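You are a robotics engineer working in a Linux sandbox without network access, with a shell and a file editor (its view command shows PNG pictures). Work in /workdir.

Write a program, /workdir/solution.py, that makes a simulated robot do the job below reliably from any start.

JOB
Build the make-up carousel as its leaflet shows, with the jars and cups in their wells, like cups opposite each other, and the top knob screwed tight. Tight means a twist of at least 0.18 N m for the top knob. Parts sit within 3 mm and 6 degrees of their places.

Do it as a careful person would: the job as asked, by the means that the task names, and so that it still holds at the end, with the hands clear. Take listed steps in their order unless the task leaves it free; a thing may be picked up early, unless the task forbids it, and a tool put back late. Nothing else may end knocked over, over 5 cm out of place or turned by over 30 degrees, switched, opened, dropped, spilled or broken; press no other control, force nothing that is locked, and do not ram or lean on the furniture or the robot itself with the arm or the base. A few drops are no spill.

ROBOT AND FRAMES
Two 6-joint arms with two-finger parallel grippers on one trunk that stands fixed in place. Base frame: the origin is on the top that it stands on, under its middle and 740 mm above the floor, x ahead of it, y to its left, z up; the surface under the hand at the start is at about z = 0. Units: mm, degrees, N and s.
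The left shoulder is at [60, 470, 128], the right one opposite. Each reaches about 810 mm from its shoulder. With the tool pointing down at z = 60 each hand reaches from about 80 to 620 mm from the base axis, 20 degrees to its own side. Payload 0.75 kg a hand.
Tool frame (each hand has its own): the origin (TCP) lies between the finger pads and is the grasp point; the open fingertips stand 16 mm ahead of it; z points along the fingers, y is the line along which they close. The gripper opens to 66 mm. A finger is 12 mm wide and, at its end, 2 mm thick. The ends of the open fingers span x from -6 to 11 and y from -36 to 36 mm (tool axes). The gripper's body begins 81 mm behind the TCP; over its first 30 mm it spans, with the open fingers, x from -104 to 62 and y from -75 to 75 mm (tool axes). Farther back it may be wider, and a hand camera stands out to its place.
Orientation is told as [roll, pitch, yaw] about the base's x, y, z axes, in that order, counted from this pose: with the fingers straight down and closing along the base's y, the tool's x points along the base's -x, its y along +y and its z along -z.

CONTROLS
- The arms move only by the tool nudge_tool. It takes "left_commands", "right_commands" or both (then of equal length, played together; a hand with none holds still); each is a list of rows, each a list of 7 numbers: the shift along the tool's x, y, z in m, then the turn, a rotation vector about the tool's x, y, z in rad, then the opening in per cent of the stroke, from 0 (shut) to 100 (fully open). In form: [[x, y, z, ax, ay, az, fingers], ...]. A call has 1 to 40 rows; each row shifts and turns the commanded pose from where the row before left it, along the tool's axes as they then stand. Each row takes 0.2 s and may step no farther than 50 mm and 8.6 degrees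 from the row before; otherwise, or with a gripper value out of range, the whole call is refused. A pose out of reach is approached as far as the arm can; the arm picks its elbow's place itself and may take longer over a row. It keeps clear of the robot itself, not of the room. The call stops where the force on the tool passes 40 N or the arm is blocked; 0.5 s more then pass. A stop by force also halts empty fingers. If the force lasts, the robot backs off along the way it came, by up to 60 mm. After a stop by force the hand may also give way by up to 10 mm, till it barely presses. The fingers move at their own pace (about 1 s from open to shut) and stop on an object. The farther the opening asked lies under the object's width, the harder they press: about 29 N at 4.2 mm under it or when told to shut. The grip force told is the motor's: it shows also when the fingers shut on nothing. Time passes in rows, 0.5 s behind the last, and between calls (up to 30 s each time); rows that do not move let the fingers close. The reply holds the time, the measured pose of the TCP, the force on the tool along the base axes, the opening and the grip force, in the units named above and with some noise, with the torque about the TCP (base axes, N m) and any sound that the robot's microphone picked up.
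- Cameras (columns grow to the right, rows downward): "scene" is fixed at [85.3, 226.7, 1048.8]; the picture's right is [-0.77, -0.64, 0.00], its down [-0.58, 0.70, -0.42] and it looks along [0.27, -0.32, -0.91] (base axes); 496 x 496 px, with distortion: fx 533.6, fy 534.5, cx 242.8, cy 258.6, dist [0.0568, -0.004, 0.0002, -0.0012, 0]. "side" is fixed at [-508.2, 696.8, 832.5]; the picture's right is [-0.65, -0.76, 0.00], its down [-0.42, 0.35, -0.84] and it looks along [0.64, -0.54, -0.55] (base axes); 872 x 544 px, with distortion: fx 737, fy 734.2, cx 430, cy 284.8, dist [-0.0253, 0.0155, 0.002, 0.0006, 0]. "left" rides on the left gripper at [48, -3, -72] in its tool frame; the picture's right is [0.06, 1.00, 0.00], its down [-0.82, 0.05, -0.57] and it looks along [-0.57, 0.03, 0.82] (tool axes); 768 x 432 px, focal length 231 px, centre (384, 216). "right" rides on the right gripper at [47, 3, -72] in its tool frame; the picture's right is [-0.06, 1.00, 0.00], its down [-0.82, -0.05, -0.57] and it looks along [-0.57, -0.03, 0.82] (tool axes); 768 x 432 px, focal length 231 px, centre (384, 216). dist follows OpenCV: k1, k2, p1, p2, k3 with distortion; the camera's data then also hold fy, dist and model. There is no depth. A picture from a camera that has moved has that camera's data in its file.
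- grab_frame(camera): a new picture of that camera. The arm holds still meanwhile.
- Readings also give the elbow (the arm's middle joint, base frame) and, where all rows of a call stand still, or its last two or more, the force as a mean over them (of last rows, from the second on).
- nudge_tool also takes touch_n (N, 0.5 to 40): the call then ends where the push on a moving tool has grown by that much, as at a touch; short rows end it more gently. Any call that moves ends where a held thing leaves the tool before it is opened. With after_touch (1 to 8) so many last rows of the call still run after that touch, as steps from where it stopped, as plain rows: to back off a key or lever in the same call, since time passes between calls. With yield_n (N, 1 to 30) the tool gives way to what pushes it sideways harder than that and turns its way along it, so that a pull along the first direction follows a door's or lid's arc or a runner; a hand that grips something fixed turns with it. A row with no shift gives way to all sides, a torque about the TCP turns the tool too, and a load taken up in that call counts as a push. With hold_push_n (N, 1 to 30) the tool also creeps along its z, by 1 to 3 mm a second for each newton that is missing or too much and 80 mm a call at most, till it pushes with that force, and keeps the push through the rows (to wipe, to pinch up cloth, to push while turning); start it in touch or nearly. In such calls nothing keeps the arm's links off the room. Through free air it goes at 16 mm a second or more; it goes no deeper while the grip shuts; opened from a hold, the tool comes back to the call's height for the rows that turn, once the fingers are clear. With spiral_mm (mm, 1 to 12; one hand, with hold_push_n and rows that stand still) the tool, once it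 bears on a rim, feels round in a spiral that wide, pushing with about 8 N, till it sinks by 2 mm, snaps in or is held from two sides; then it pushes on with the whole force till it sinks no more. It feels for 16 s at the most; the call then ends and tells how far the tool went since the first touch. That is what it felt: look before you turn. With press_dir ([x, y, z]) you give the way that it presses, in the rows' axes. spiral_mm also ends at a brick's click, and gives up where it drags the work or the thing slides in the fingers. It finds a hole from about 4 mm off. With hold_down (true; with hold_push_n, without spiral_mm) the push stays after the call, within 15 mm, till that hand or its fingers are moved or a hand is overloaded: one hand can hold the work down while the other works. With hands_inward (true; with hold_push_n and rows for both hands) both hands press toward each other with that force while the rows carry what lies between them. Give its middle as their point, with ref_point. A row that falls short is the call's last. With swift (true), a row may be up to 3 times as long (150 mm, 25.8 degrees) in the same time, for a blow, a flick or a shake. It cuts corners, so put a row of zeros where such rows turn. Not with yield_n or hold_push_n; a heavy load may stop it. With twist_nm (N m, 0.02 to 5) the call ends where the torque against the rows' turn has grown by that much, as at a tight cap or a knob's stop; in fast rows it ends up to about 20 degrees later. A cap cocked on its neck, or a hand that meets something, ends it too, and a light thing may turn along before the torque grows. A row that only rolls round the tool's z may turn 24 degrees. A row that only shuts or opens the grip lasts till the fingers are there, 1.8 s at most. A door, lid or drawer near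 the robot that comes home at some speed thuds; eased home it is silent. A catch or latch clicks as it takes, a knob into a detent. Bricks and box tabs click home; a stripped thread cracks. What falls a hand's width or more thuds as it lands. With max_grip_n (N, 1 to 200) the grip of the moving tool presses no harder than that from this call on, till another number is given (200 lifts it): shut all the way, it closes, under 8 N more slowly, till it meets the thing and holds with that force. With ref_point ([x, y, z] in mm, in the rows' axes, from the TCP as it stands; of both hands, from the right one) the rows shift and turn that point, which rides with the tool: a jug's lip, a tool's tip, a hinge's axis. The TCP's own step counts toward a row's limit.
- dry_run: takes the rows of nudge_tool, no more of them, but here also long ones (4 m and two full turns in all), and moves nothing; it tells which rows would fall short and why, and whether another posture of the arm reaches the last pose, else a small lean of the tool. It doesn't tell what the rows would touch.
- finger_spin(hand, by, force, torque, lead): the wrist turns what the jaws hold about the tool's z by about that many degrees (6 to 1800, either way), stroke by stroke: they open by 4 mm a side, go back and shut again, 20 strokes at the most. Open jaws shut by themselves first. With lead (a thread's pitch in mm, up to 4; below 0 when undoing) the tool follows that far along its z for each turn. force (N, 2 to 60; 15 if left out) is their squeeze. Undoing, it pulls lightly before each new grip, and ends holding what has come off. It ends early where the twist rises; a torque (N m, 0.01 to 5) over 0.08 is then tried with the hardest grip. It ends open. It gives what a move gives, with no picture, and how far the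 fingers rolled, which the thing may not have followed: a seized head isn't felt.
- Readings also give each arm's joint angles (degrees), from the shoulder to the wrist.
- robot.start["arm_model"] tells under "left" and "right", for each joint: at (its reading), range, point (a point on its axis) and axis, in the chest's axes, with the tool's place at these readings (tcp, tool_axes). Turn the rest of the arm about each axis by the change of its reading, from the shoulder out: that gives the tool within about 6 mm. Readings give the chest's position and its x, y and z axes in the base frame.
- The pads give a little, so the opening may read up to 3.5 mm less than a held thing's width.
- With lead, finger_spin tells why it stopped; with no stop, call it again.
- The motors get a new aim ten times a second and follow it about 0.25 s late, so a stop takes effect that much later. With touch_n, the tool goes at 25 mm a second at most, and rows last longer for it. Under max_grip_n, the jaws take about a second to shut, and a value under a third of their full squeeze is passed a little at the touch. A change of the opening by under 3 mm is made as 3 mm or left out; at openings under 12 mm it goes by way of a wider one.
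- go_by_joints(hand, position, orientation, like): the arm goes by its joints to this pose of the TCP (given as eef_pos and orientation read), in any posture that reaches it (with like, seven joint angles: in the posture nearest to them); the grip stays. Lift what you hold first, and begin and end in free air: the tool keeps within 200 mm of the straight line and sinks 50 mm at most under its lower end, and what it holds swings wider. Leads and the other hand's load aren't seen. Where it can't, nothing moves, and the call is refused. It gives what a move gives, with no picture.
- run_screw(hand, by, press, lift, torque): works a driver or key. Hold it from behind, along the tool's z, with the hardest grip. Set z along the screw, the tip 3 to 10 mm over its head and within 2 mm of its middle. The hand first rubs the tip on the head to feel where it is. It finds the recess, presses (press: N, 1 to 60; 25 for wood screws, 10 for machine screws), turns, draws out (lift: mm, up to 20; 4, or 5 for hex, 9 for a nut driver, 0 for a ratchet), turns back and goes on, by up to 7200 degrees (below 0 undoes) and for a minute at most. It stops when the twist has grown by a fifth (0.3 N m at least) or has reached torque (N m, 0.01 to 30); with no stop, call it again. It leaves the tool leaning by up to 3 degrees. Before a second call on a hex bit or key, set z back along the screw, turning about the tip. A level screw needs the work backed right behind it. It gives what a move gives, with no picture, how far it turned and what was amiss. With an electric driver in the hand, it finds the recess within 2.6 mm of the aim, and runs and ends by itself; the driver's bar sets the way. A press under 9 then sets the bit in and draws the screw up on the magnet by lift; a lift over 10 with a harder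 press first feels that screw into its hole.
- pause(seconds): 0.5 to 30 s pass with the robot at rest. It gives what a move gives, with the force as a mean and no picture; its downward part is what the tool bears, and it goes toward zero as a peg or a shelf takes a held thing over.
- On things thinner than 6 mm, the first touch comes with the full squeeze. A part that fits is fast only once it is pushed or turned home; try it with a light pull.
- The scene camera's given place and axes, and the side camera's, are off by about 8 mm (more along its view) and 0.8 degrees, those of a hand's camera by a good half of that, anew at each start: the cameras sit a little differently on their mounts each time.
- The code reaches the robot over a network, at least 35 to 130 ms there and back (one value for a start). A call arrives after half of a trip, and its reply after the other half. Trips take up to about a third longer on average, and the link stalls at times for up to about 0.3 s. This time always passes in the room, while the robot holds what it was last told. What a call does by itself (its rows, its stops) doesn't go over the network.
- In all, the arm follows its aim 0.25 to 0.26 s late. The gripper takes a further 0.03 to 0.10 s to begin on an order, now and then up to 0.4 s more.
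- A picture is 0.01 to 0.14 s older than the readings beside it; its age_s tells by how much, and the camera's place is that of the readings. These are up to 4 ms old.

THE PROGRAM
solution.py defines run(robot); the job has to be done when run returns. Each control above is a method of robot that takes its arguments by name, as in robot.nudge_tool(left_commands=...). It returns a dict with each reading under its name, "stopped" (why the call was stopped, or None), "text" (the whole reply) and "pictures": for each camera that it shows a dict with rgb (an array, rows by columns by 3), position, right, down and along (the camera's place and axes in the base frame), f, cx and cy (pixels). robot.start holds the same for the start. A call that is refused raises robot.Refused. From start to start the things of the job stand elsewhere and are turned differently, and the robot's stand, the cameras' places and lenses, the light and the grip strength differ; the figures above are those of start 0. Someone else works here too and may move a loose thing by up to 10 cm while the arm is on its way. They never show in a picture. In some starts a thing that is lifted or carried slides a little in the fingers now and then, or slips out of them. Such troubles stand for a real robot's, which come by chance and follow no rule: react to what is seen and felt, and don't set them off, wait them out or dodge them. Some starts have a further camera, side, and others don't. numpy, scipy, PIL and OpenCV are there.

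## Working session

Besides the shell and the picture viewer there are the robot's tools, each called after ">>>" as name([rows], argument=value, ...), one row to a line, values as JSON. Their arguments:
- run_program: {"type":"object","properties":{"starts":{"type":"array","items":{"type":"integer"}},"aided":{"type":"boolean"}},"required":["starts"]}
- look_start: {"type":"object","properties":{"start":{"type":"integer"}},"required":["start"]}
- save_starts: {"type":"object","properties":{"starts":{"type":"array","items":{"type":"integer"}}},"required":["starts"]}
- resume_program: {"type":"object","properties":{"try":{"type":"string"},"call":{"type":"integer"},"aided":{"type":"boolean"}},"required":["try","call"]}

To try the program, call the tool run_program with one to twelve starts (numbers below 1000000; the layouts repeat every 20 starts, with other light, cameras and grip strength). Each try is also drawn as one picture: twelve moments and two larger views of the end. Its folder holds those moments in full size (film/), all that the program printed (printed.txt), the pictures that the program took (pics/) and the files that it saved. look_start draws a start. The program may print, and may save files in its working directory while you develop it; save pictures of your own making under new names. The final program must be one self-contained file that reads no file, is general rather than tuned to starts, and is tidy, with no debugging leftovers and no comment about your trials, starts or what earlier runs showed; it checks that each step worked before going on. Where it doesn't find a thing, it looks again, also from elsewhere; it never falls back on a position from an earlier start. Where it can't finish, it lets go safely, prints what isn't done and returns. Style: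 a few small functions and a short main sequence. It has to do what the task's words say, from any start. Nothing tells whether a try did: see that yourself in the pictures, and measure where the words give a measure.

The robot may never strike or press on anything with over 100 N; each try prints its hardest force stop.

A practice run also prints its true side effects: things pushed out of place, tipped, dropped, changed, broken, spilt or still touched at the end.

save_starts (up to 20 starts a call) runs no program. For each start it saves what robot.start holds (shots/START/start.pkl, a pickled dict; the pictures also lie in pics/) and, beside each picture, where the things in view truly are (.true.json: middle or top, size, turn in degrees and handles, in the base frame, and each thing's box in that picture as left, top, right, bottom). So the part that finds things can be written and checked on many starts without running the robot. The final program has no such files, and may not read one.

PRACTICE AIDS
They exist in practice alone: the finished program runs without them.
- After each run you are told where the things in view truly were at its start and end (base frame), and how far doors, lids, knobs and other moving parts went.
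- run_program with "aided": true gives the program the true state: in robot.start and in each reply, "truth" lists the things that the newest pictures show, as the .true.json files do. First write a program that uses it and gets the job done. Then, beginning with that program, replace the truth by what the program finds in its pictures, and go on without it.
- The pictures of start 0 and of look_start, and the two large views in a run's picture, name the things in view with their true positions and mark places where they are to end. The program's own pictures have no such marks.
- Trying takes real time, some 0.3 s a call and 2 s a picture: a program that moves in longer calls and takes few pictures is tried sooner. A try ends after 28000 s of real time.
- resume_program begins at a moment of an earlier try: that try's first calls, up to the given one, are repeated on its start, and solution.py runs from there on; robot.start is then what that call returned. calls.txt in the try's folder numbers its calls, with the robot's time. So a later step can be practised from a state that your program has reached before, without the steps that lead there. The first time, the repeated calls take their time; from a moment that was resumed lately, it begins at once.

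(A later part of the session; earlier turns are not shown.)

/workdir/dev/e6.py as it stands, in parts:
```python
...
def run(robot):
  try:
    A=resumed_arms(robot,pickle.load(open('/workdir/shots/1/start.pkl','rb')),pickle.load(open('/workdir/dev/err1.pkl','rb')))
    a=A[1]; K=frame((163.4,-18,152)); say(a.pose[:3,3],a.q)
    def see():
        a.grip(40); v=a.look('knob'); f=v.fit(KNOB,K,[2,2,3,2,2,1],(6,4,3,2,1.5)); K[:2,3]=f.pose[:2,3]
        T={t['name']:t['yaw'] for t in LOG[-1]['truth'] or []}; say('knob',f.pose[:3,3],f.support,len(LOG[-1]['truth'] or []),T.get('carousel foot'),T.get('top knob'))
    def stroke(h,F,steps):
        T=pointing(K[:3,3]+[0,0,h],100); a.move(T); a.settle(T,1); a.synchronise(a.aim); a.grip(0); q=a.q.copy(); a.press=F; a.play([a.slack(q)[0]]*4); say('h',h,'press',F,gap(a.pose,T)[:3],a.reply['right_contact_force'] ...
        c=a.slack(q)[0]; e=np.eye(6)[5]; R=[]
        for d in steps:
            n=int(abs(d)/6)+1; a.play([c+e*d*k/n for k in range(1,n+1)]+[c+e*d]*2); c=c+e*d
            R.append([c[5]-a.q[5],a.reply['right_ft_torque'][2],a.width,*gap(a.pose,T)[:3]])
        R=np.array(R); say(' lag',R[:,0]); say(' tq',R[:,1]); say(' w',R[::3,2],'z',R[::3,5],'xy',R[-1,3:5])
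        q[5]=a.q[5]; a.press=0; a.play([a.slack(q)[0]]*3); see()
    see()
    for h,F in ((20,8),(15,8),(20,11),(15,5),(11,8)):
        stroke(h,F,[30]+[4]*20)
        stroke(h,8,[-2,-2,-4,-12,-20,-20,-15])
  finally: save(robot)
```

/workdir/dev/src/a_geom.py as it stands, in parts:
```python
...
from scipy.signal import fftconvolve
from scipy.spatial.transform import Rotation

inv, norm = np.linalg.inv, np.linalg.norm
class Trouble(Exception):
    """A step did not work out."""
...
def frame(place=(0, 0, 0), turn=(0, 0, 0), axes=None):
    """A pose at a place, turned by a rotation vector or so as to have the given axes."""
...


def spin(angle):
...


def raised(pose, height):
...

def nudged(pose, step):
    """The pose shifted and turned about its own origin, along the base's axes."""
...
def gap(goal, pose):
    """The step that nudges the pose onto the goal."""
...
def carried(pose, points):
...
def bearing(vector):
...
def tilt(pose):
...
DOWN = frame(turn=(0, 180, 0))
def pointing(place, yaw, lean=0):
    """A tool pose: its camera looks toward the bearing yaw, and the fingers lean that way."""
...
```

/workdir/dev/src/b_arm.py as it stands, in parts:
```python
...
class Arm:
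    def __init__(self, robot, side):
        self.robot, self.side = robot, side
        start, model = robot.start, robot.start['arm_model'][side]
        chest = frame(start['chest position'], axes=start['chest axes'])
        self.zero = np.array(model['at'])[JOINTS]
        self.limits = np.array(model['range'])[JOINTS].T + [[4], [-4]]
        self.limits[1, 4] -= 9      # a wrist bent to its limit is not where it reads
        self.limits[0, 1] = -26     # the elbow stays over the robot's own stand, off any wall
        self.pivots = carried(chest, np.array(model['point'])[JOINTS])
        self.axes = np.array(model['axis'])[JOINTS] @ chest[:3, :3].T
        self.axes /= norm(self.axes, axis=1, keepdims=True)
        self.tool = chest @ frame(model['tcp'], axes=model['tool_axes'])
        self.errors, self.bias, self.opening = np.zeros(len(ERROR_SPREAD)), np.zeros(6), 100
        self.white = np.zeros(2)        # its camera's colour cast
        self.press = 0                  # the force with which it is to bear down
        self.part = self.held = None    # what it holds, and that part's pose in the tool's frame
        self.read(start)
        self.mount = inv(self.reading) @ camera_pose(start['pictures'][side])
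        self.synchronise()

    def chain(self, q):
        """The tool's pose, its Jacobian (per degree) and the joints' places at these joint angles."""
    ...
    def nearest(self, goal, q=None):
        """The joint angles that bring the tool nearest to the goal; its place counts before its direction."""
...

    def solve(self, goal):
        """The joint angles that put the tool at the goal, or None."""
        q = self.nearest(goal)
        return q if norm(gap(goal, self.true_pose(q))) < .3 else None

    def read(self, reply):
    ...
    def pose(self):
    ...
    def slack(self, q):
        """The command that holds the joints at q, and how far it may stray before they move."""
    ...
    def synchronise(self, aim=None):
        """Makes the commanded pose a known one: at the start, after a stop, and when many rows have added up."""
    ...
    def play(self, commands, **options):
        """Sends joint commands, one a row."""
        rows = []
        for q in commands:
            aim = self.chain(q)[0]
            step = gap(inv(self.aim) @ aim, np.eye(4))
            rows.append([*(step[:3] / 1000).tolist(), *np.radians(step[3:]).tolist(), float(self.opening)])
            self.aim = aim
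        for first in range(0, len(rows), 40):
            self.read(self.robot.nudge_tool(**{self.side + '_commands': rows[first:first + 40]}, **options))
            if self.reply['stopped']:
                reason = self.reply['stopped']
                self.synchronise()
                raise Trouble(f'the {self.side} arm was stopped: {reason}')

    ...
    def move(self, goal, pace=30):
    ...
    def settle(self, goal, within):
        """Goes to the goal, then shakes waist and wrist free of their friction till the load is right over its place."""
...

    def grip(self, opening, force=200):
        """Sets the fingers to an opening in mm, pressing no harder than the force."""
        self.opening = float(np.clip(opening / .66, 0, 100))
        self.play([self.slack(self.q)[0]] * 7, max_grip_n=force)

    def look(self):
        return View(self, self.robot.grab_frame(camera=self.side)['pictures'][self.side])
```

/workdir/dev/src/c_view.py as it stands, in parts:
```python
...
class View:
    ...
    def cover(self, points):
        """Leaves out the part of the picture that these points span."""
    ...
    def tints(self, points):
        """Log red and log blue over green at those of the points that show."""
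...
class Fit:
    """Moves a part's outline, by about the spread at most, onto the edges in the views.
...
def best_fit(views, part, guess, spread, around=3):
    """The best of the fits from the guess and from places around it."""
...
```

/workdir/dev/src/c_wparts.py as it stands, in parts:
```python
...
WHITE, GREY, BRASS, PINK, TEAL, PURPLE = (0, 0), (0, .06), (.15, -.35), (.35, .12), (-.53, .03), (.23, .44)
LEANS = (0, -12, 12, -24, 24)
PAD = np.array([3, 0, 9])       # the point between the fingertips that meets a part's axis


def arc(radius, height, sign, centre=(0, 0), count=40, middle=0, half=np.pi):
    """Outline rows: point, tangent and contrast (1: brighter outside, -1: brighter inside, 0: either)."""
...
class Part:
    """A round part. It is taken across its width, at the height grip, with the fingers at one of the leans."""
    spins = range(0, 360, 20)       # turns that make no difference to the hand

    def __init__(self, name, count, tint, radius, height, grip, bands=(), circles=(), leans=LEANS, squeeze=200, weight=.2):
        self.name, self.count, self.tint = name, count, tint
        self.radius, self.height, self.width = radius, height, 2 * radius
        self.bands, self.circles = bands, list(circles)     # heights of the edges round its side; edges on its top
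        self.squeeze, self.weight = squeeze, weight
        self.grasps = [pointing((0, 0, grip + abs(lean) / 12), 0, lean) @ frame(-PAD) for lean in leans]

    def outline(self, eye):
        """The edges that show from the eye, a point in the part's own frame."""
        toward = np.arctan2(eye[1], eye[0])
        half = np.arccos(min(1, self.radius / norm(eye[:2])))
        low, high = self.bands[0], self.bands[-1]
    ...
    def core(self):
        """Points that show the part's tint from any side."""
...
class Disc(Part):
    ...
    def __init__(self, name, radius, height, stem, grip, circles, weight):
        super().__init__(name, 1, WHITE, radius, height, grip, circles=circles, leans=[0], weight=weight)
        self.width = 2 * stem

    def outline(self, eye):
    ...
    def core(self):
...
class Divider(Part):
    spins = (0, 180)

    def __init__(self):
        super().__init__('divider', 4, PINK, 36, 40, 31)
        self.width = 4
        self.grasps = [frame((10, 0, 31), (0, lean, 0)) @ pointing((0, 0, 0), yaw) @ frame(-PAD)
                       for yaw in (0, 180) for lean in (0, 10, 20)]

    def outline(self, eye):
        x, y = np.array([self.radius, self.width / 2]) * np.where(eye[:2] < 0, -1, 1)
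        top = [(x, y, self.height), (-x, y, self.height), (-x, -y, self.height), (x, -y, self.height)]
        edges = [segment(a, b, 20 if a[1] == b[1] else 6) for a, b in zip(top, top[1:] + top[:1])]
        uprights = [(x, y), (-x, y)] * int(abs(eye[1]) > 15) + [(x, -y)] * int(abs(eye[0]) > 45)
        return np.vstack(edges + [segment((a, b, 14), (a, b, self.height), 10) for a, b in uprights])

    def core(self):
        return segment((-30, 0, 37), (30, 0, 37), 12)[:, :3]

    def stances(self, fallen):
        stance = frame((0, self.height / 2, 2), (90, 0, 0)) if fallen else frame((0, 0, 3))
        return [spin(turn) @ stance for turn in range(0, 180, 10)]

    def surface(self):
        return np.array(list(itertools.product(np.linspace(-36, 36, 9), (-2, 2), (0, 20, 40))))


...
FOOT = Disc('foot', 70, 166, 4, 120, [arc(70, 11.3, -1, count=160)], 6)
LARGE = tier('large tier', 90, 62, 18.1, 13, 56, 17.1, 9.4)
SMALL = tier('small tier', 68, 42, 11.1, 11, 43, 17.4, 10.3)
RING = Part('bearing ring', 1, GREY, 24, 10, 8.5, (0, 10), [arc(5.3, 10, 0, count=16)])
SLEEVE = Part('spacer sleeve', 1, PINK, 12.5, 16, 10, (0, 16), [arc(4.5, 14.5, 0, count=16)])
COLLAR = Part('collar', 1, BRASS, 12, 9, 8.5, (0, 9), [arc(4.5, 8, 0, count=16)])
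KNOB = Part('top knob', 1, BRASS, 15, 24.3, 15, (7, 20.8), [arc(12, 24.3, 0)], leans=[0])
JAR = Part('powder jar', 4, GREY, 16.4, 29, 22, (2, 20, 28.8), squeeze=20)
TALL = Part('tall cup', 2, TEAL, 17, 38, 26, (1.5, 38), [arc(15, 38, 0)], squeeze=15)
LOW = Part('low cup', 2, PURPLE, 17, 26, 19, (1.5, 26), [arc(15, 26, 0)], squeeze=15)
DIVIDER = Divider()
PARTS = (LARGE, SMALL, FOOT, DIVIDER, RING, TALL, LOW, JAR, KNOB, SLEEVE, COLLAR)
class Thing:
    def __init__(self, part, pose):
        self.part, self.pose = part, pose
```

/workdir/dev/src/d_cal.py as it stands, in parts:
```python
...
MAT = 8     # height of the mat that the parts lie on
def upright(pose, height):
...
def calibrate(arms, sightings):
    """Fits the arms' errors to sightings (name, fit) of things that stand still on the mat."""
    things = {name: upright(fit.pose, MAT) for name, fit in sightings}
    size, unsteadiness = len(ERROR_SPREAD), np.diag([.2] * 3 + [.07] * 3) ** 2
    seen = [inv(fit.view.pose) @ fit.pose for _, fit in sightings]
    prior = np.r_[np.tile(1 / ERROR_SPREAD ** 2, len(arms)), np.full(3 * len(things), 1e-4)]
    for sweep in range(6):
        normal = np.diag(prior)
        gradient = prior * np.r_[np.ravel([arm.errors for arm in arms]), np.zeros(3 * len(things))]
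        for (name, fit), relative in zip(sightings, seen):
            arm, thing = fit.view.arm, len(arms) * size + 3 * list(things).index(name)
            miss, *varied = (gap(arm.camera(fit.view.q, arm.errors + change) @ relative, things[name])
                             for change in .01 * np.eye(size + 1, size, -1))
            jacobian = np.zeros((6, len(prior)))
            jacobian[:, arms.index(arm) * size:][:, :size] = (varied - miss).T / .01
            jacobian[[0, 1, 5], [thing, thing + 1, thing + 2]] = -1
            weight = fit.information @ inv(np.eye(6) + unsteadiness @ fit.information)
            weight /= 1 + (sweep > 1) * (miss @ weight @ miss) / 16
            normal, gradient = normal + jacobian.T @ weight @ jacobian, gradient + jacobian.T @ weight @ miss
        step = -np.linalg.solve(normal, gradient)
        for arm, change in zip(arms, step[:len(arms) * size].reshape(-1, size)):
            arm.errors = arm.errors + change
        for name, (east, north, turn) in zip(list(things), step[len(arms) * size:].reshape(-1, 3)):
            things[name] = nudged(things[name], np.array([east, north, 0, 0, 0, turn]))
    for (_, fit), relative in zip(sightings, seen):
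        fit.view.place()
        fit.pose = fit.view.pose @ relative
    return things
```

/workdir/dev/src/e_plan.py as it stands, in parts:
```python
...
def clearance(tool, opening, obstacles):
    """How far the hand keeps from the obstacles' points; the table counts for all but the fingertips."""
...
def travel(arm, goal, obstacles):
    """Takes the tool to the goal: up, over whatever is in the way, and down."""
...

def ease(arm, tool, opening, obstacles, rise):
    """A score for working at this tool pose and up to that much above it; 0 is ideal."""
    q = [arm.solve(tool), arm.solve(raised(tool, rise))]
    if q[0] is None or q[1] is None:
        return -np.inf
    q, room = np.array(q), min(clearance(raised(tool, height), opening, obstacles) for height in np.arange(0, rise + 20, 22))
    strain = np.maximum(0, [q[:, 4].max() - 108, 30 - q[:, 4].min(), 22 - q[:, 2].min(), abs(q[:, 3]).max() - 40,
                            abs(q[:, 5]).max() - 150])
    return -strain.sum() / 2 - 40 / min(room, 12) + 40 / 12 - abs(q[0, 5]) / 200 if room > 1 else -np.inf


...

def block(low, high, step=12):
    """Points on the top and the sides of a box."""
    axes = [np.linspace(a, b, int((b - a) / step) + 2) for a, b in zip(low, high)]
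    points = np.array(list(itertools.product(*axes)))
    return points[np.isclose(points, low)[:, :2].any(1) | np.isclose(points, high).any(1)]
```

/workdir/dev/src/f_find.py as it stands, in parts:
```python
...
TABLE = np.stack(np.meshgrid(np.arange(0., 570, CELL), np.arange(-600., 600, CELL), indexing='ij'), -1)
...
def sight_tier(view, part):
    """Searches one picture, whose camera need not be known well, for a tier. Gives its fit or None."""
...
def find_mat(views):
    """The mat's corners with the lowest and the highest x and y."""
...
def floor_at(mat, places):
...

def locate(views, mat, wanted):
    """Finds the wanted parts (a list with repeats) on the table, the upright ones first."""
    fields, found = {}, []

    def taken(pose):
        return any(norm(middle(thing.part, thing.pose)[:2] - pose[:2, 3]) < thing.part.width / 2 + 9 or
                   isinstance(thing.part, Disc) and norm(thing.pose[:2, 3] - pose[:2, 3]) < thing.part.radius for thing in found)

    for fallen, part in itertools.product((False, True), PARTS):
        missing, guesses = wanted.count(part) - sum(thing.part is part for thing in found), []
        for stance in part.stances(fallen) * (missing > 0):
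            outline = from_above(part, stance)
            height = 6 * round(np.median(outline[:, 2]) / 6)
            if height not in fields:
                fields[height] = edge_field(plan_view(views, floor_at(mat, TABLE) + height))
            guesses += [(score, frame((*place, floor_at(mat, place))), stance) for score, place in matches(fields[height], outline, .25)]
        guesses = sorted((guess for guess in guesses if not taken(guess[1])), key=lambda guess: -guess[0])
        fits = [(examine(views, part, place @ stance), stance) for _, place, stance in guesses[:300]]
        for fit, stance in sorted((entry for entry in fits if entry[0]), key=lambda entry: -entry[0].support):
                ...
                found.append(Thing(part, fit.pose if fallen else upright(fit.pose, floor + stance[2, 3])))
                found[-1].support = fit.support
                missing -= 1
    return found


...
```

```bash
cd /workdir/dev; cp -r src src_bak1; python3 - <<'E'
import re
def sub(f,a,b):
    s=open(f).read(); assert s.count(a)==1,(f,a,s.count(a)); open(f,'w').write(s.replace(a,b))
# arm
sub('src/b_arm.py','''    def solve(self, goal):
        """The joint angles that put the tool at the goal, or None."""
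        q = self.nearest(goal)
''','''    def solve(self, goal, q=None):
        """The joint angles that put the tool at the goal, or None."""
        q = self.nearest(goal, q)
''')
sub('src/b_arm.py','''    def grip(self, opening, force=200):
        """Sets the fingers to an opening in mm, pressing no harder than the force."""
        self.opening = float(np.clip(opening / .66, 0, 100))
        self.play([self.slack(self.q)[0]] * 7, max_grip_n=force)
''','''    def grip(self, opening, force=200):
        """Sets the fingers to an opening in mm, pressing no harder than the force."""
        self.opening = opening
        self.play([self.slack(self.q)[0]] * 7, max_grip_n=force)

    def grips(self, part):
        return -2.6 < self.width - part.width < 1.5
''')
sub('src/b_arm.py',"*np.radians(step[3:]).tolist(), float(self.opening)])","*np.radians(step[3:]).tolist(), float(min(self.opening / .66, 100))])")
sub('src/b_arm.py',"np.zeros(6), 100\n","np.zeros(6), 66\n")
# parts
sub('src/c_wparts.py','''    spins = range(0, 360, 20)       # turns that make no difference to the hand

    def __init__(self, name, count, tint, radius, height, grip, bands=(), circles=(), leans=LEANS, squeeze=200, weight=.2):
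        self.name, self.count, self.tint = name, count, tint
        self.radius, self.height, self.width = radius, height, 2 * radius
''','''    spins = turns = range(0, 360, 20)       # the turns that make no difference to the hand, and to the part's seat

    def __init__(self, name, count, tint, radius, height, grip, bands=(), circles=(), leans=LEANS, squeeze=200, weight=.2):
        self.name, self.count, self.tint = name, count, tint
        self.radius, self.height, self.width, self.grip = radius, height, 2 * radius, grip
''')
sub('src/c_wparts.py','''        self.squeeze, self.weight = squeeze, weight
        self.grasps = [pointing((0, 0, grip + abs(lean) / 12), 0, lean) @ frame(-PAD) for lean in leans]
''','''        self.leans, self.squeeze, self.weight = leans, squeeze, weight

    def grasps(self, leans):
        """Poses of the tool in the part's frame."""
        return [pointing((0, 0, self.grip + min(abs(lean), 24) / 12), 0, lean) @ frame(-PAD) for lean in leans]
''')
sub('src/c_wparts.py','''circles=circles, leans=[0], weight=weight)
        self.width = 2 * stem
''','''circles=circles, weight=weight)
        self.width = 2 * stem
        if len(circles) > 1:
            self.turns = range(0, 360, 90)
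''')
sub('src/c_wparts.py',"    spins = (0, 180)\n","    spins = turns = (0, 180)\n")
sub('src/c_wparts.py','''        super().__init__('divider', 4, PINK, 36, 40, 31)
        self.width = 4
        self.grasps = [frame((10, 0, 31), (0, lean, 0)) @ pointing((0, 0, 0), yaw) @ frame(-PAD)
                       for yaw in (0, 180) for lean in (0, 10, 20)]
''','''        super().__init__('divider', 4, PINK, 36, 40, 31, leans=(-10, 0, 10, 20))
        self.width = 4

    def grasps(self, leans):
        return [frame((10, 0, self.grip), (0, lean, 0)) @ pointing((0, 0, 0), yaw) @ frame(-PAD) for yaw in (0, 180) for lean in leans]
''')
sub('src/c_wparts.py',"LEANS = (0, -12, 12, -24, 24)\n","LEANS = (0, -12, 12, -24, 24)\nFAR_LEANS = (-36, 36, -46, 46, -56, 56)\n")
# plan
s=open('src/e_plan.py').read(); i=s.index('def ease('); j=s.index('def block(')
s=s[:i]+'''def ease(arm, tools, opening, obstacles):
    """A score for working the tool through these poses; 0 is ideal."""
    postures, room = [None], 12
    for tool in tools:
        room = min(room, clearance(tool, opening, obstacles))
        postures.append(arm.solve(tool, postures[-1]) if room > 1 else None)
        if postures[-1] is None:
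            return -np.inf
    q = np.array(postures[1:])
    strain = np.maximum(0, [q[:, 4].max() - 108, 30 - q[:, 4].min(), 22 - q[:, 2].min(), abs(q[:, 3]).max() - 40,
                            abs(q[:, 5]).max() - 150])
    return 40 / 12 - 40 / room - strain.sum() / 2 - abs(q[0, 5]) / 200 - 30 * abs(tools[0][2, 1])


def best(options):
    """Of options that begin with their score, the best; None if none is possible."""
    return max((option for option in options if option and option[0] > -np.inf), key=lambda option: option[0], default=None)


'''+s[j:]
open('src/e_plan.py','w').write(s)
# find
sub('src/f_find.py',"                found[-1].support = fit.support\n","")
sub('src/f_find.py','''def locate(views, mat, wanted):
    """Finds the wanted parts (a list with repeats) on the table, the upright ones first."""
    fields, found = {}, []
''','''def locate(views, mat, found):
    """Adds to the things found those parts that they lack and that lie on the table, the upright ones first."""
    fields, found = {}, list(found)
''')
sub('src/f_find.py',"wanted.count(part) - sum(","part.count - sum(")
E
cat > src/g_bench.py <<'E'


# ---------------------------------------------------------------- the bench

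SIDES = {'left': 1, 'right': -1}
HIGH = 215      # at this height the fingers pass over the whole carousel
ROBOT = np.vstack([arc(55, 30, 0, count=24)[:, :3], *(arc(35, z, 0, count=12)[:, :3] for z in range(50, 500, 20)),
                   *(block((-40, y - 105, 0), (175, y + 105, 70), 20) for y in (470, -470))])


class Bench:
    """The arms, and what they know of the table: its mat and fixtures, the loose parts and those built in."""

    def __init__(self, robot):
        self.arms = [Arm(robot, side) for side in SIDES]
        self.mat, self.fixtures, self.loose, self.built = None, ROBOT, [], []

    @property
    def base(self):
        """The uppermost disc of the build."""
        return [thing for thing in self.built if isinstance(thing.part, Disc)][-1]

    def obstacles(self, but=None):
        return np.vstack([self.fixtures] + [thing.surface() for thing in self.loose + self.built if thing is not but])

    def shift(self, pose, things):
        """Notes that the base, and these things with it, have gone to this pose."""
        change = pose @ inv(self.base.pose)
        for thing in things:
            thing.pose = change @ thing.pose

    def upper(self):
        """The base and what stands on it."""
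        return self.built[self.built.index(self.base):]

    def sight_base(self, view):
        """Measures the build's place anew; tells whether the view shows enough of the base, and shows it there."""
        base, *load = self.upper()
        for thing in load:
            view.cover(thing.surface())
        fit = Fit([view], base.part, base.pose, [4, 4, 2, .5, .5, 5])
        view.place()
        if fit.support > .45 and fit.seen > .15:
            self.shift(upright(fit.pose, fit.pose[2, 3]), self.built)
            return True
        return False

    def park(self, arm):
        home = pointing((310, 380 * SIDES[arm.side], HIGH + 20), 0)
        if norm(gap(home, arm.pose)) > 25:
            travel(arm, home, self.obstacles())

    def reach(self, arm, tool):
        """Takes the tool to this pose, with the other arm out of the way."""
        self.park(self.arms[arm is self.arms[0]])
        travel(arm, tool, self.obstacles())

    def spots(self, room):
        """Level places on the table with this much room round them, and how much they have."""
        low, high = self.mat
        places = TABLE[::3, ::3].reshape(-1, 2)
        places = places[(places > [120, low[1]]).all(1) & (places < high).all(1)]
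        space = KDTree(self.obstacles()[:, :2]).query(places)[0]
        level = abs(np.maximum(low - places, places - high).max(1)) > .8 * room
        places, space = places[level & (space > room)], space[level & (space > room)]
        return np.c_[places, floor_at(self.mat, places)], space


def tour(bench, arm, tools):
    """Pictures from these poses, high over the table."""
    bench.reach(arm, tools[0])
    views = [arm.look()]
    for tool in tools[1:]:
        arm.move(tool)
        views.append(arm.look())
    return views


def lookouts(arm, yaw):
    places = (175, 310), (150, 110), (280, 110), (410, 110), (410, 340), (280, 340)
    return [pointing((x, y * SIDES[arm.side], HIGH), yaw) for x, y in places]


def all_round(arm, point):
    """Tool poses, all unlike, from which the camera sees the point."""
    tools = []
    for yaw, lean, roll, height in ((-135, 0, 10, 0), (-80, 20, -15, 0), (-25, -10, 15, 30), (25, 25, -15, 0),
                                    (80, 0, 15, 30), (135, 12, -10, 0)):
        tool = pointing((0, 0, HIGH + height), bearing(point - arm.pivots[0]) + yaw, lean) @ frame(turn=(roll, 0, 0))
        camera = tool @ arm.mount
        ray = camera[:3, :3] @ [0, -.45, 1]
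        tool[:2, 3] = (point - camera[:3, 3] - ray * (point[2] - camera[2, 3]) / ray[2])[:2]
        tools.append(tool)
    return tools


def tiers_in(views):
    return [fit for view in views for part in (LARGE, SMALL) if (fit := sight_tier(view, part))]


def learn(bench, views):
    """Learns from the tiers how arms and cameras really sit, then where the mat, the leaflet and the box are."""
    sightings = tiers_in(views)
    for arm in bench.arms:
        seen = [fit.pose[:3, 3] for fit in sightings if fit.view.arm is arm]
        if not seen:
            raise Trouble(f'the {arm.side} camera finds no tier')
        around = tour(bench, arm, all_round(arm, min(seen, key=lambda place: norm(place - arm.pivots[0]))))
        sightings += tiers_in(around)
        views += around
    miss = calibrate(bench.arms, sightings)
    for arm in bench.arms:
        arm.white += np.median(np.vstack([fit.view.tints(carried(fit.pose, fit.part.core()))
                                          for fit in sightings if fit.view.arm is arm]), 0)
    if miss > 1.5:
        raise Trouble('the pictures of the tiers do not agree')
    for view in views:
        view.place()
    (_, right), (back, left) = bench.mat = find_mat(views)
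    leaflet = [(back + 2 + z / 2, y, z) for z in range(0, 290, 15) for y in np.arange(right + 130, left - 130, 15)]
    bench.fixtures = np.vstack([ROBOT, leaflet, block((200, left + 22, 0), (550, left + 90, 90))])


def survey(bench, yaws):
    """Finds where all parts are; while some are missing, it looks again with the cameras turned."""
    found = bench.built
    for yaw in yaws:
        views = [view for arm in bench.arms for view in tour(bench, arm, lookouts(arm, yaw))]
        if bench.mat is None:
            learn(bench, views)
        if bench.built and not any(bench.sight_base(view) for view in views):
            continue
        for view, thing in itertools.product(views, bench.built):
            view.cover(thing.surface())
        found = locate(views, bench.mat, found)
        bench.loose = found[len(bench.built):]
        if len(found) == sum(part.count for part in PARTS):
            break
E
cat > src/h_handle.py <<'E'


# ---------------------------------------------------------------- handling a part

APPROACH = 45       # the height from which the hand comes down on a part


def heights(*values):
    return [frame((0, 0, value)) for value in values]


def gape(part):
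    return min(66, part.width + 24)


def takes(bench, thing, leans):
    """The ways to take hold of the thing: score, arm and grasp (the tool's pose in the thing's frame)."""
    obstacles, ways = bench.obstacles(thing), []
    for arm, grasp in itertools.product(bench.arms, thing.part.grasps(leans)):
        cost = tilt(grasp @ DOWN) / 10 + norm(thing.pose[:3, 3] - arm.pivots[0]) / 500
        grasps = [spin(turn) @ grasp for turn in thing.part.spins]
        ways.append(best((ease(arm, [thing.pose @ grasp, raised(thing.pose @ grasp, APPROACH)], gape(thing.part), obstacles) - cost,
                          arm, grasp) for grasp in grasps))
    return sorted(filter(None, ways), key=lambda way: -way[0])


def transfer(ways, part, goals, way, obstacles):
    """The best plan to bring a part, by one of the ways to take it, along the way into one of the goals:
    score, arm, grasp, the goal's number and the part's turn there."""
    plan = None
    for score, arm, grasp in ways:
        if plan is None or plan[0] < score:
            plan = best([plan] + [(score + ease(arm, [goal @ step @ spin(turn) @ grasp for step in way], part.width + 6, obstacles),
                                   arm, grasp, number, turn) for number, goal in enumerate(goals) for turn in part.turns])
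    return plan


def sight(view, thing):
    """Measures anew where a thing rests; tells whether the view shows it there."""
    level = tilt(thing.pose) < 1
    fit = best_fit([view], thing.part, thing.pose, [4, 4, 1.5] + ([.5, .5, 4] if level else [4, 4, 4]))
    if fit.support > .5 and fit.seen > .3:
        thing.pose = upright(fit.pose, fit.pose[2, 3]) if level else fit.pose
        return True
    return False


def grasp_thing(bench, arm, thing, grasp):
    """Comes down on the thing, watching it, and shuts the fingers on it."""
    part = thing.part
    arm.opening = gape(part)
    bench.reach(arm, raised(thing.pose @ grasp, APPROACH))
    if not sight(arm.look(), thing):
        raise Trouble(f'the {part.name} is no longer there')
    arm.move(raised(thing.pose @ grasp, 25), 20)
    arm.settle(raised(thing.pose @ grasp, 14), 1.2)
    if not sight(arm.look(), thing):
        raise Trouble(f'the {part.name} is no longer there')
    arm.move(thing.pose @ grasp, 5)
    arm.grip(0, part.squeeze)
    if not arm.grips(part):
        raise Trouble(f'the fingers did not get the {part.name}')


def pick(bench, arm, thing, grasp):
    grasp_thing(bench, arm, thing, grasp)
    arm.part, arm.held = thing.part, inv(arm.pose) @ thing.pose
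    bench.loose.remove(thing)
    arm.move(raised(arm.pose, 25), 8)


def sight_held(arm):
    """Measures how the part sits in the fingers. Gives the view, less what the part hides."""
    view = arm.look()
    fit = best_fit([view], arm.part, arm.pose @ arm.held, [2, 2, 2, 3, 3, 1], 2)
    if not arm.grips(arm.part):
        raise Trouble(f'the {arm.part.name} has slipped')
    if fit.support > .5:
        arm.held = inv(arm.pose) @ fit.pose
    view.cover(carried(arm.pose @ arm.held, arm.part.surface()))
    return view


def release(arm, rise):
    """Lets go and lifts the hand. Gives the thing as it was left."""
    thing = Thing(arm.part, arm.pose @ arm.held)
    arm.grip(arm.width + 9)
    arm.part = None
    arm.move(raised(arm.pose, rise), 15)
    return thing


def set_down(bench, arm, goal):
    """Puts what the arm holds on the table."""
    bench.reach(arm, raised(goal, 12) @ inv(arm.held))
    sight_held(arm)
    arm.move(raised(goal, 5) @ inv(arm.held), 4)
    arm.press = arm.part.weight
    arm.move(raised(goal, -1.5) @ inv(arm.held), 3)
    arm.press = 0
    thing = release(arm, APPROACH + 10)
    thing.pose = frame((*(thing.pose - goal)[:2, 3], 0)) @ goal
    bench.loose.append(thing)
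    if not sight(arm.look(), thing):
        raise Trouble(f'the {thing.part.name} does not rest where it was put')
    return thing


def open_places(bench, part):
    """A few roomy places, far apart, to put the part down on."""
    places, space = bench.spots(part.radius + 25)
    chosen = []
    for place in places[np.argsort(norm(places - [340, 0, 0], axis=1) / 8 - np.minimum(space, part.radius + 60))]:
        if len(chosen) < 6 and all(norm(place - other) > 100 for other in chosen):
            chosen.append(place)
    return [frame(place) for place in chosen]


def rearrange(bench, thing):
    """Moves a thing that cannot be built in from where it is: upright to an open place, or else onto its side there."""
    part, obstacles = thing.part, bench.obstacles(thing)
    ways, places = takes(bench, thing, LEANS + FAR_LEANS), open_places(bench, part)
    goals = [place for place in places if norm((place - thing.pose)[:3, 3]) > 40 or tilt(thing.pose) > 5]
    plan = transfer(ways, part, goals, heights(0, APPROACH), obstacles)
    if plan is None:
        raise Trouble(f'no hand can get at the {part.name}')
    _, arm, grasp, number, turn = plan
    pick(bench, arm, thing, grasp)
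    set_down(bench, arm, goals[number] @ spin(turn))
E
cat > src/i_job.py <<'E'


# ---------------------------------------------------------------- the steps of the leaflet

SITE = (160, -20)       # where both arms reach all round the carousel
PRESS = 3               # a part is aimed this much under its seat
TIGHT = 2               # degrees by which the wrist trails its command at a twist of 0.27 N m


def around(radius, first, count):
    return [spin(first + 360 / count * i) @ frame((radius, 0, 4)) for i in range(count)]


def descent(entry, end=-PRESS):
    """The way onto the post or into a well that begins this high over the seat."""
    return heights(entry + 5, max(entry - 11, end), end)


# A divider goes in outer end first; the ring slides the last of its way, as the post meets the hand; the knob gets a first turn.
SLOTTING = [frame((0, 0, up), (0, pitch, 0)) for up, pitch in ((29, 14), (17, 14), (11, 9), (4, 3), (-PRESS, 0))]
STROKE = [spin(0), spin(-85), spin(-170)]
# The parts in their order, their seats on the uppermost disc so far, and the way into a seat.
LEAFLET = [(RING, heights(14), descent(152, 60)),
           (LARGE, heights(24), descent(142, 0)),
           (DIVIDER, around(49.7, 0, 4), SLOTTING),
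           (JAR, around(56, 45, 4), descent(5.4)),
           (SLEEVE, heights(62), descent(80)),
           (SMALL, heights(78), descent(64)),
           (TALL, around(43, 45, 2), descent(6.3)),
           (LOW, around(43, 135, 2), descent(6.3)),
           (COLLAR, heights(42), descent(22)),
           (KNOB, heights(58), heights(11) + [raised(turn, -PRESS) for turn in STROKE])]


def loose_one(bench, part):
    things = [thing for thing in bench.loose if thing.part is part]
    if not things:
        raise Trouble(f'no {part.name} is to be seen')
    return min(things, key=lambda thing: norm(thing.pose[:2, 3] - SITE))


def stand_foot(bench):
    """Brings the foot to a place with room for the whole carousel."""
    foot = loose_one(bench, FOOT)
    bench.loose.remove(foot)
    places, _ = bench.spots(LARGE.radius + 5)
    bench.loose.append(foot)
    goals = [frame(place) for place in sorted(places, key=lambda place: norm(place[:2] - SITE))[:1]]
    plan = transfer(takes(bench, foot, LEANS + FAR_LEANS), FOOT, goals, heights(0, APPROACH), bench.obstacles(foot))
    if plan is None:
        raise Trouble('the foot cannot be brought to a free place')
    _, arm, grasp, _, turn = plan
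    pick(bench, arm, foot, grasp)
    foot = set_down(bench, arm, goals[0] @ spin(turn))
    bench.loose.remove(foot)
    bench.built.append(foot)


def turning(bench, thing, grasp, turns):
    """The best arm and grasp to take a built thing through these turns, after their score."""
    obstacles, opening = bench.obstacles(thing), thing.part.width + 12
    tools = [[thing.pose @ turn @ spin(start) @ grasp for turn in turns] for start in range(0, 360, 10)]
    plan = best((ease(arm, way + [raised(way[-1], APPROACH)], opening, obstacles), arm, inv(thing.pose) @ way[0])
                for arm in bench.arms for way in tools)
    if plan is None:
        raise Trouble(f'no hand can turn the {thing.part.name}')
    return plan


def turn_tier(bench, angle):
    tier = bench.base
    _, arm, grasp = turning(bench, tier, *tier.part.grasps([0]), [spin(0), spin(angle / 2), spin(angle)])
    arm.opening = tier.part.width + 14
    bench.reach(arm, raised(tier.pose @ grasp, 100))
    if not bench.sight_base(arm.look()):
        raise Trouble('the carousel is no longer there')
    arm.move(raised(tier.pose @ grasp, 25), 20)
    arm.settle(raised(tier.pose @ grasp, 15), 1)
    arm.move(tier.pose @ grasp, 5)
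    arm.grip(0)
    bench.shift(tier.pose @ spin(angle), bench.upper())
    arm.move(tier.pose @ grasp)
    arm.grip(tier.part.width + 12)
    arm.move(raised(arm.pose, 100), 15)
    if not bench.sight_base(arm.look()):
        raise Trouble('the tier did not turn as meant')


def plan_seating(bench, thing, seats, way):
    """The best plan to bring the thing into one of the seats; the large tier is turned if that brings a seat to hand."""
    ways, base, plans = takes(bench, thing, thing.part.leans), bench.base.pose, []
    for angle in (0, 45, -45, 90, -90) if ways and thing.part in (DIVIDER, JAR) else [0]:
        bench.shift(base @ spin(angle), bench.upper())
        plan = transfer(ways, thing.part, [bench.base.pose @ seat for seat in seats], way, bench.obstacles(thing))
        bench.shift(base, bench.upper())
        plans.append(plan and (plan[0] - 4 * (angle != 0), angle, *plan[1:]))
        if plan and plan[0] > ways[0][0] - 5:
            break
    return best(plans)


def insert(bench, arm, seat, way, turn):
    """Takes the held part along the way into its seat; where it is held up, it is lifted and tried a little aside."""
    def tool(step):
        return bench.base.pose @ seat @ step @ spin(turn) @ inv(arm.held)

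    def lower(steps):
        for step in steps:
            arm.move(tool(step), 3 if norm(gap(tool(step), arm.pose)[:3]) < 25 else 7)
            if gap(arm.pose, tool(step))[2] > PRESS + 2.5:
                return False
        return True

    bench.reach(arm, raised(tool(way[0]), 7))
    for aside in (0, 0), (0, 0), (1.5, 0), (-1.5, 0), (0, 1.5), (0, -1.5):
        if not bench.sight_base(sight_held(arm)) and not isinstance(arm.part, Disc):
            raise Trouble('the carousel is no longer there')
        steps = [frame((*aside, 0)) @ step for step in way]
        arm.settle(tool(steps[0]), .5)
        if lower(steps[1:]):
            return
        arm.move(raised(tool(steps[0]), 7), 6)
    raise Trouble(f'the {arm.part.name} does not go into its place')


def check_seat(bench, arm, part, seat):
    """Looks whether the part is in its seat, and books it as built in or as loose."""
    for turn in 0, 40, -80:
        if turn:
            arm.move(raised(nudged(arm.pose, np.r_[0, 0, 0, 0, 0, turn]), max(0, HIGH - arm.pose[2, 3])))
        view = arm.look()
        bench.sight_base(view)
        fit = best_fit([view], part, bench.base.pose @ seat, [2, 2, 3, 5, 5, 4])
        if fit.support > .5:
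            if norm(gap(fit.pose, bench.base.pose @ seat)[:3]) < 3 and tilt(fit.pose) < 5:
                height = (bench.base.pose @ seat)[2, 3]
                bench.built.append(Thing(part, upright(fit.pose, height)))
                return True
            bench.loose.append(Thing(part, fit.pose))
            return False
    raise Trouble(f'the {part.name} is not in its place')


def build_in(bench, part, seats, way):
    """Fetches one such part and puts it into a free one of the seats."""
    seats = [seat for seat in seats if all(norm((bench.base.pose @ seat - thing.pose)[:3, 3]) > 6 for thing in bench.built)]
    for _ in range(4):
        thing = loose_one(bench, part)
        plan = plan_seating(bench, thing, seats, way)
        if plan is None or plan[0] < -25:
            rearrange(bench, thing)
            continue
        _, angle, arm, grasp, number, turn = plan
        if angle:
            turn_tier(bench, angle)
        if isinstance(part, Disc):
            bench.reach(arm, bench.base.pose @ seats[number] @ way[0] @ spin(turn) @ grasp)
            if not bench.sight_base(arm.look()):
                raise Trouble('the carousel is no longer there')
        pick(bench, arm, thing, grasp)
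        insert(bench, arm, seats[number], way, turn)
        release(arm, max(55, HIGH - arm.pose[2, 3]) if len(seats) == part.count else 55)
        if check_seat(bench, arm, part, seats[number]):
            return
    raise Trouble(f'the {part.name} could not be built in')


def stroke(arm, tool, press):
    """Grips the knob, turns it clockwise while bearing down so that the foot stays, and lets go.
    Gives the most by which the wrist trailed, a measure of the twist."""
    arm.settle(tool, 1)
    arm.synchronise(arm.aim)
    arm.grip(0)
    if not arm.grips(KNOB):
        raise Trouble('the fingers did not get the top knob')
    q, arm.press = arm.q, press
    roll = np.eye(6)[5] * -np.sign(arm.chain(q)[1][5, 5])
    command, turned, end, most = arm.slack(q)[0], 0, 165, 0
    while turned < end and most < TIGHT:
        angles = turned + (np.array([5, 10, 15]) if most < .8 else np.array([4]))
        arm.play([command + roll * angle for angle in (*angles, angles[-1], angles[-1])])
        turned = angles[-1]
        most = max(most, turned + (command - arm.q) @ roll)
        if most > 1.2:
            end = min(end, turned + 60)
    arm.press = 0
    arm.play([arm.slack(np.where(roll, arm.q, q))[0]] * 3)
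    arm.grip(KNOB.width + 10)
    return most


def tighten(bench):
    """Screws the knob down stroke by stroke, till it sits on the collar and bears the twist."""
    knob, hard = bench.built[-1], 0
    _, arm, grasp = turning(bench, knob, pointing((0, 0, 20), 0), STROKE)
    arm.opening = KNOB.width + 10
    bench.reach(arm, raised(knob.pose @ grasp, APPROACH))
    bench.sight_base(arm.look())
    for _ in range(24):
        if not sight(arm.look(), knob):
            raise Trouble('the top knob is not on the post')
        lag = stroke(arm, knob.pose @ grasp, 7 + 2 * hard)
        hard += lag > 1.2
        if lag >= TIGHT or hard > 2:
            break
    arm.move(raised(arm.pose, APPROACH), 15)
    view = arm.look()
    if lag < .85 * TIGHT or not (bench.sight_base(view) and sight(view, knob)) or (knob.pose - bench.base.pose)[2, 3] > 53.5:
        raise Trouble('the top knob is not tight')


# ---------------------------------------------------------------- the job

def let_go(bench):
    """Puts down whatever is held, and takes both hands clear."""
    for arm in bench.arms:
        arm.press = 0
        if arm.part and arm.grips(arm.part):
            arm.move(raised(arm.pose, max(0, min(HIGH + 30 - arm.pose[2, 3], 150))), 10)
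            held, places = inv(arm.held), open_places(bench, arm.part)
            plan = transfer([(0, arm, held)], arm.part, places, heights(0, APPROACH), bench.obstacles())
            if plan:
                set_down(bench, arm, places[plan[3]] @ spin(plan[4]))
        if arm.opening == 0:
            arm.grip(arm.width + 12)
            arm.part = None
    for arm in sorted(bench.arms, key=lambda arm: abs(arm.pose[1, 3])):
        bench.park(arm)


def persist(bench, step, *details):
    """Does a step; when it fails, clears the hands, looks the table over and tries again."""
    for attempt in range(6):
        try:
            if attempt or bench.mat is None:
                let_go(bench)
                survey(bench, np.roll([0, 45, -45], attempt // 2))
            return step(bench, *details)
        except Trouble as trouble:
            print(f'Trouble: {trouble}.')
    raise Trouble


def run(robot):
    bench = Bench(robot)
    try:
        persist(bench, stand_foot)
        for part, seats, way in LEAFLET:
            for _ in seats:
                persist(bench, build_in, part, seats, way)
        persist(bench, tighten)
        print('The carousel is built and its knob is tight.')
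    except Trouble:
        built = [thing.part for thing in bench.built]
        print('Not done:', *(f'{part.name},' for part in PARTS if built.count(part) < part.count), 'tightening the knob.')
    let_go(bench)
E
python3 - <<'E'
def sub(f,a,b):
    s=open(f).read(); assert s.count(a)==1,(f,a,s.count(a)); open(f,'w').write(s.replace(a,b))
import os; os.chdir('/workdir/dev')
sub('src/a_geom.py','from scipy.spatial.transform','from scipy.spatial import KDTree\nfrom scipy.spatial.transform')
sub('src/c_wparts.py','''        self.part, self.pose = part, pose
''','''        self.part, self.pose = part, pose

    def surface(self):
        return carried(self.pose, self.part.surface())
''')
s=open('src/d_cal.py').read()
s=s.replace('''    """Fits the arms' errors to sightings (name, fit) of things that stand still on the mat."""
    things = {name: upright(fit.pose, MAT) for name, fit in sightings}
''','''    """Fits the arms' errors to sightings (fits) of tiers that stand still on the mat. Gives the typical miss."""
    things = {fit.part: upright(fit.pose, MAT) for fit in sightings}
''').replace('''    seen = [inv(fit.view.pose) @ fit.pose for _, fit in sightings]
''','''    seen = [inv(fit.view.pose) @ fit.pose @ spin(90 * round(bearing((inv(fit.pose) @ things[fit.part])[:, 0]) / 90))
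            for fit in sightings]
''').replace('for (name, fit), relative in','for fit, relative in').replace('index(name)','index(fit.part)').replace('@ relative, things[name])','@ relative, things[fit.part])').replace('for name, (east','for part, (east').replace('things[name] = nudged(things[name]','things[part] = nudged(things[part]').replace('for (_, fit), relative','for fit, relative').replace('    return things\n','    return np.percentile([norm((fit.pose - things[fit.part])[:3, 3]) for fit in sightings], 70)\n')
open('src/d_cal.py','w').write(s)
E
cat src/d_cal.py | sed -n 10,45p
```

```text
def calibrate(arms, sightings):
    """Fits the arms' errors to sightings (fits) of tiers that stand still on the mat. Gives the typical miss."""
    things = {fit.part: upright(fit.pose, MAT) for fit in sightings}
    size, unsteadiness = len(ERROR_SPREAD), np.diag([.2] * 3 + [.07] * 3) ** 2
    seen = [inv(fit.view.pose) @ fit.pose @ spin(90 * round(bearing((inv(fit.pose) @ things[fit.part])[:, 0]) / 90))
            for fit in sightings]
    prior = np.r_[np.tile(1 / ERROR_SPREAD ** 2, len(arms)), np.full(3 * len(things), 1e-4)]
    for sweep in range(6):
        normal = np.diag(prior)
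        gradient = prior * np.r_[np.ravel([arm.errors for arm in arms]), np.zeros(3 * len(things))]
        for fit, relative in zip(sightings, seen):
            arm, thing = fit.view.arm, len(arms) * size + 3 * list(things).index(fit.part)
            miss, *varied = (gap(arm.camera(fit.view.q, arm.errors + change) @ relative, things[fit.part])
                             for change in .01 * np.eye(size + 1, size, -1))
            jacobian = np.zeros((6, len(prior)))
            jacobian[:, arms.index(arm) * size:][:, :size] = (varied - miss).T / .01
            jacobian[[0, 1, 5], [thing, thing + 1, thing + 2]] = -1
            weight = fit.information @ inv(np.eye(6) + unsteadiness @ fit.information)
            weight /= 1 + (sweep > 1) * (miss @ weight @ miss) / 16
            normal, gradient = normal + jacobian.T @ weight @ jacobian, gradient + jacobian.T @ weight @ miss
        step = -np.linalg.solve(normal, gradient)
        for arm, change in zip(arms, step[:len(arms) * size].reshape(-1, size)):
            arm.errors = arm.errors + change
        for part, (east, north, turn) in zip(list(things), step[len(arms) * size:].reshape(-1, 3)):
            things[part] = nudged(things[part], np.array([east, north, 0, 0, 0, turn]))
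    for fit, relative in zip(sightings, seen):
        fit.view.place()
        fit.pose = fit.view.pose @ relative
    return np.percentile([norm((fit.pose - things[fit.part])[:3, 3]) for fit in sightings], 70)
```

```bash
cd /workdir; df -h . | tail -1; du -sh runs; ls runs/022_start0 runs/022_start0/pics | head -50; head -5 runs/022_start0/calls.txt; du -sh runs/022_start0/*
```

```text
/dev/vda        252G  2.6G   79G   4% /
1.1G	runs
runs/022_start0:
calls.txt
film
film.png
log.pkl
pics
printed.txt
solution.py

runs/022_start0/pics:
000_left.json
000_left.png
000_right.json
000_right.png
000_scene.json
000_scene.png
000_side.json
000_side.png
008_left.json
008_left.png
010_left.json
010_left.png
013_left.json
013_left.png
015_left.json
015_left.png
018_left.json
018_left.png
020_left.json
020_left.png
024_left.json
024_left.png
027_left.json
027_left.png
029_left.json
029_left.png
032_left.json
032_left.png
034_left.json
034_left.png
037_left.json
037_left.png
041_right.json
041_right.png
044_right.json
044_right.png
046_right.json
046_right.png
049_right.json
049_right.png
1 0.8 s go_by_joints
2 1.6 s go_by_joints
3 5.5 s nudge_tool
4 7.9 s nudge_tool
5 11.4 s nudge_tool
4.0K	runs/022_start0/calls.txt
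2.3M	runs/022_start0/film
1.1M	runs/022_start0/film.png
27M	runs/022_start0/log.pkl
13M	runs/022_start0/pics
4.0K	runs/022_start0/printed.txt
36K	runs/022_start0/solution.py
```

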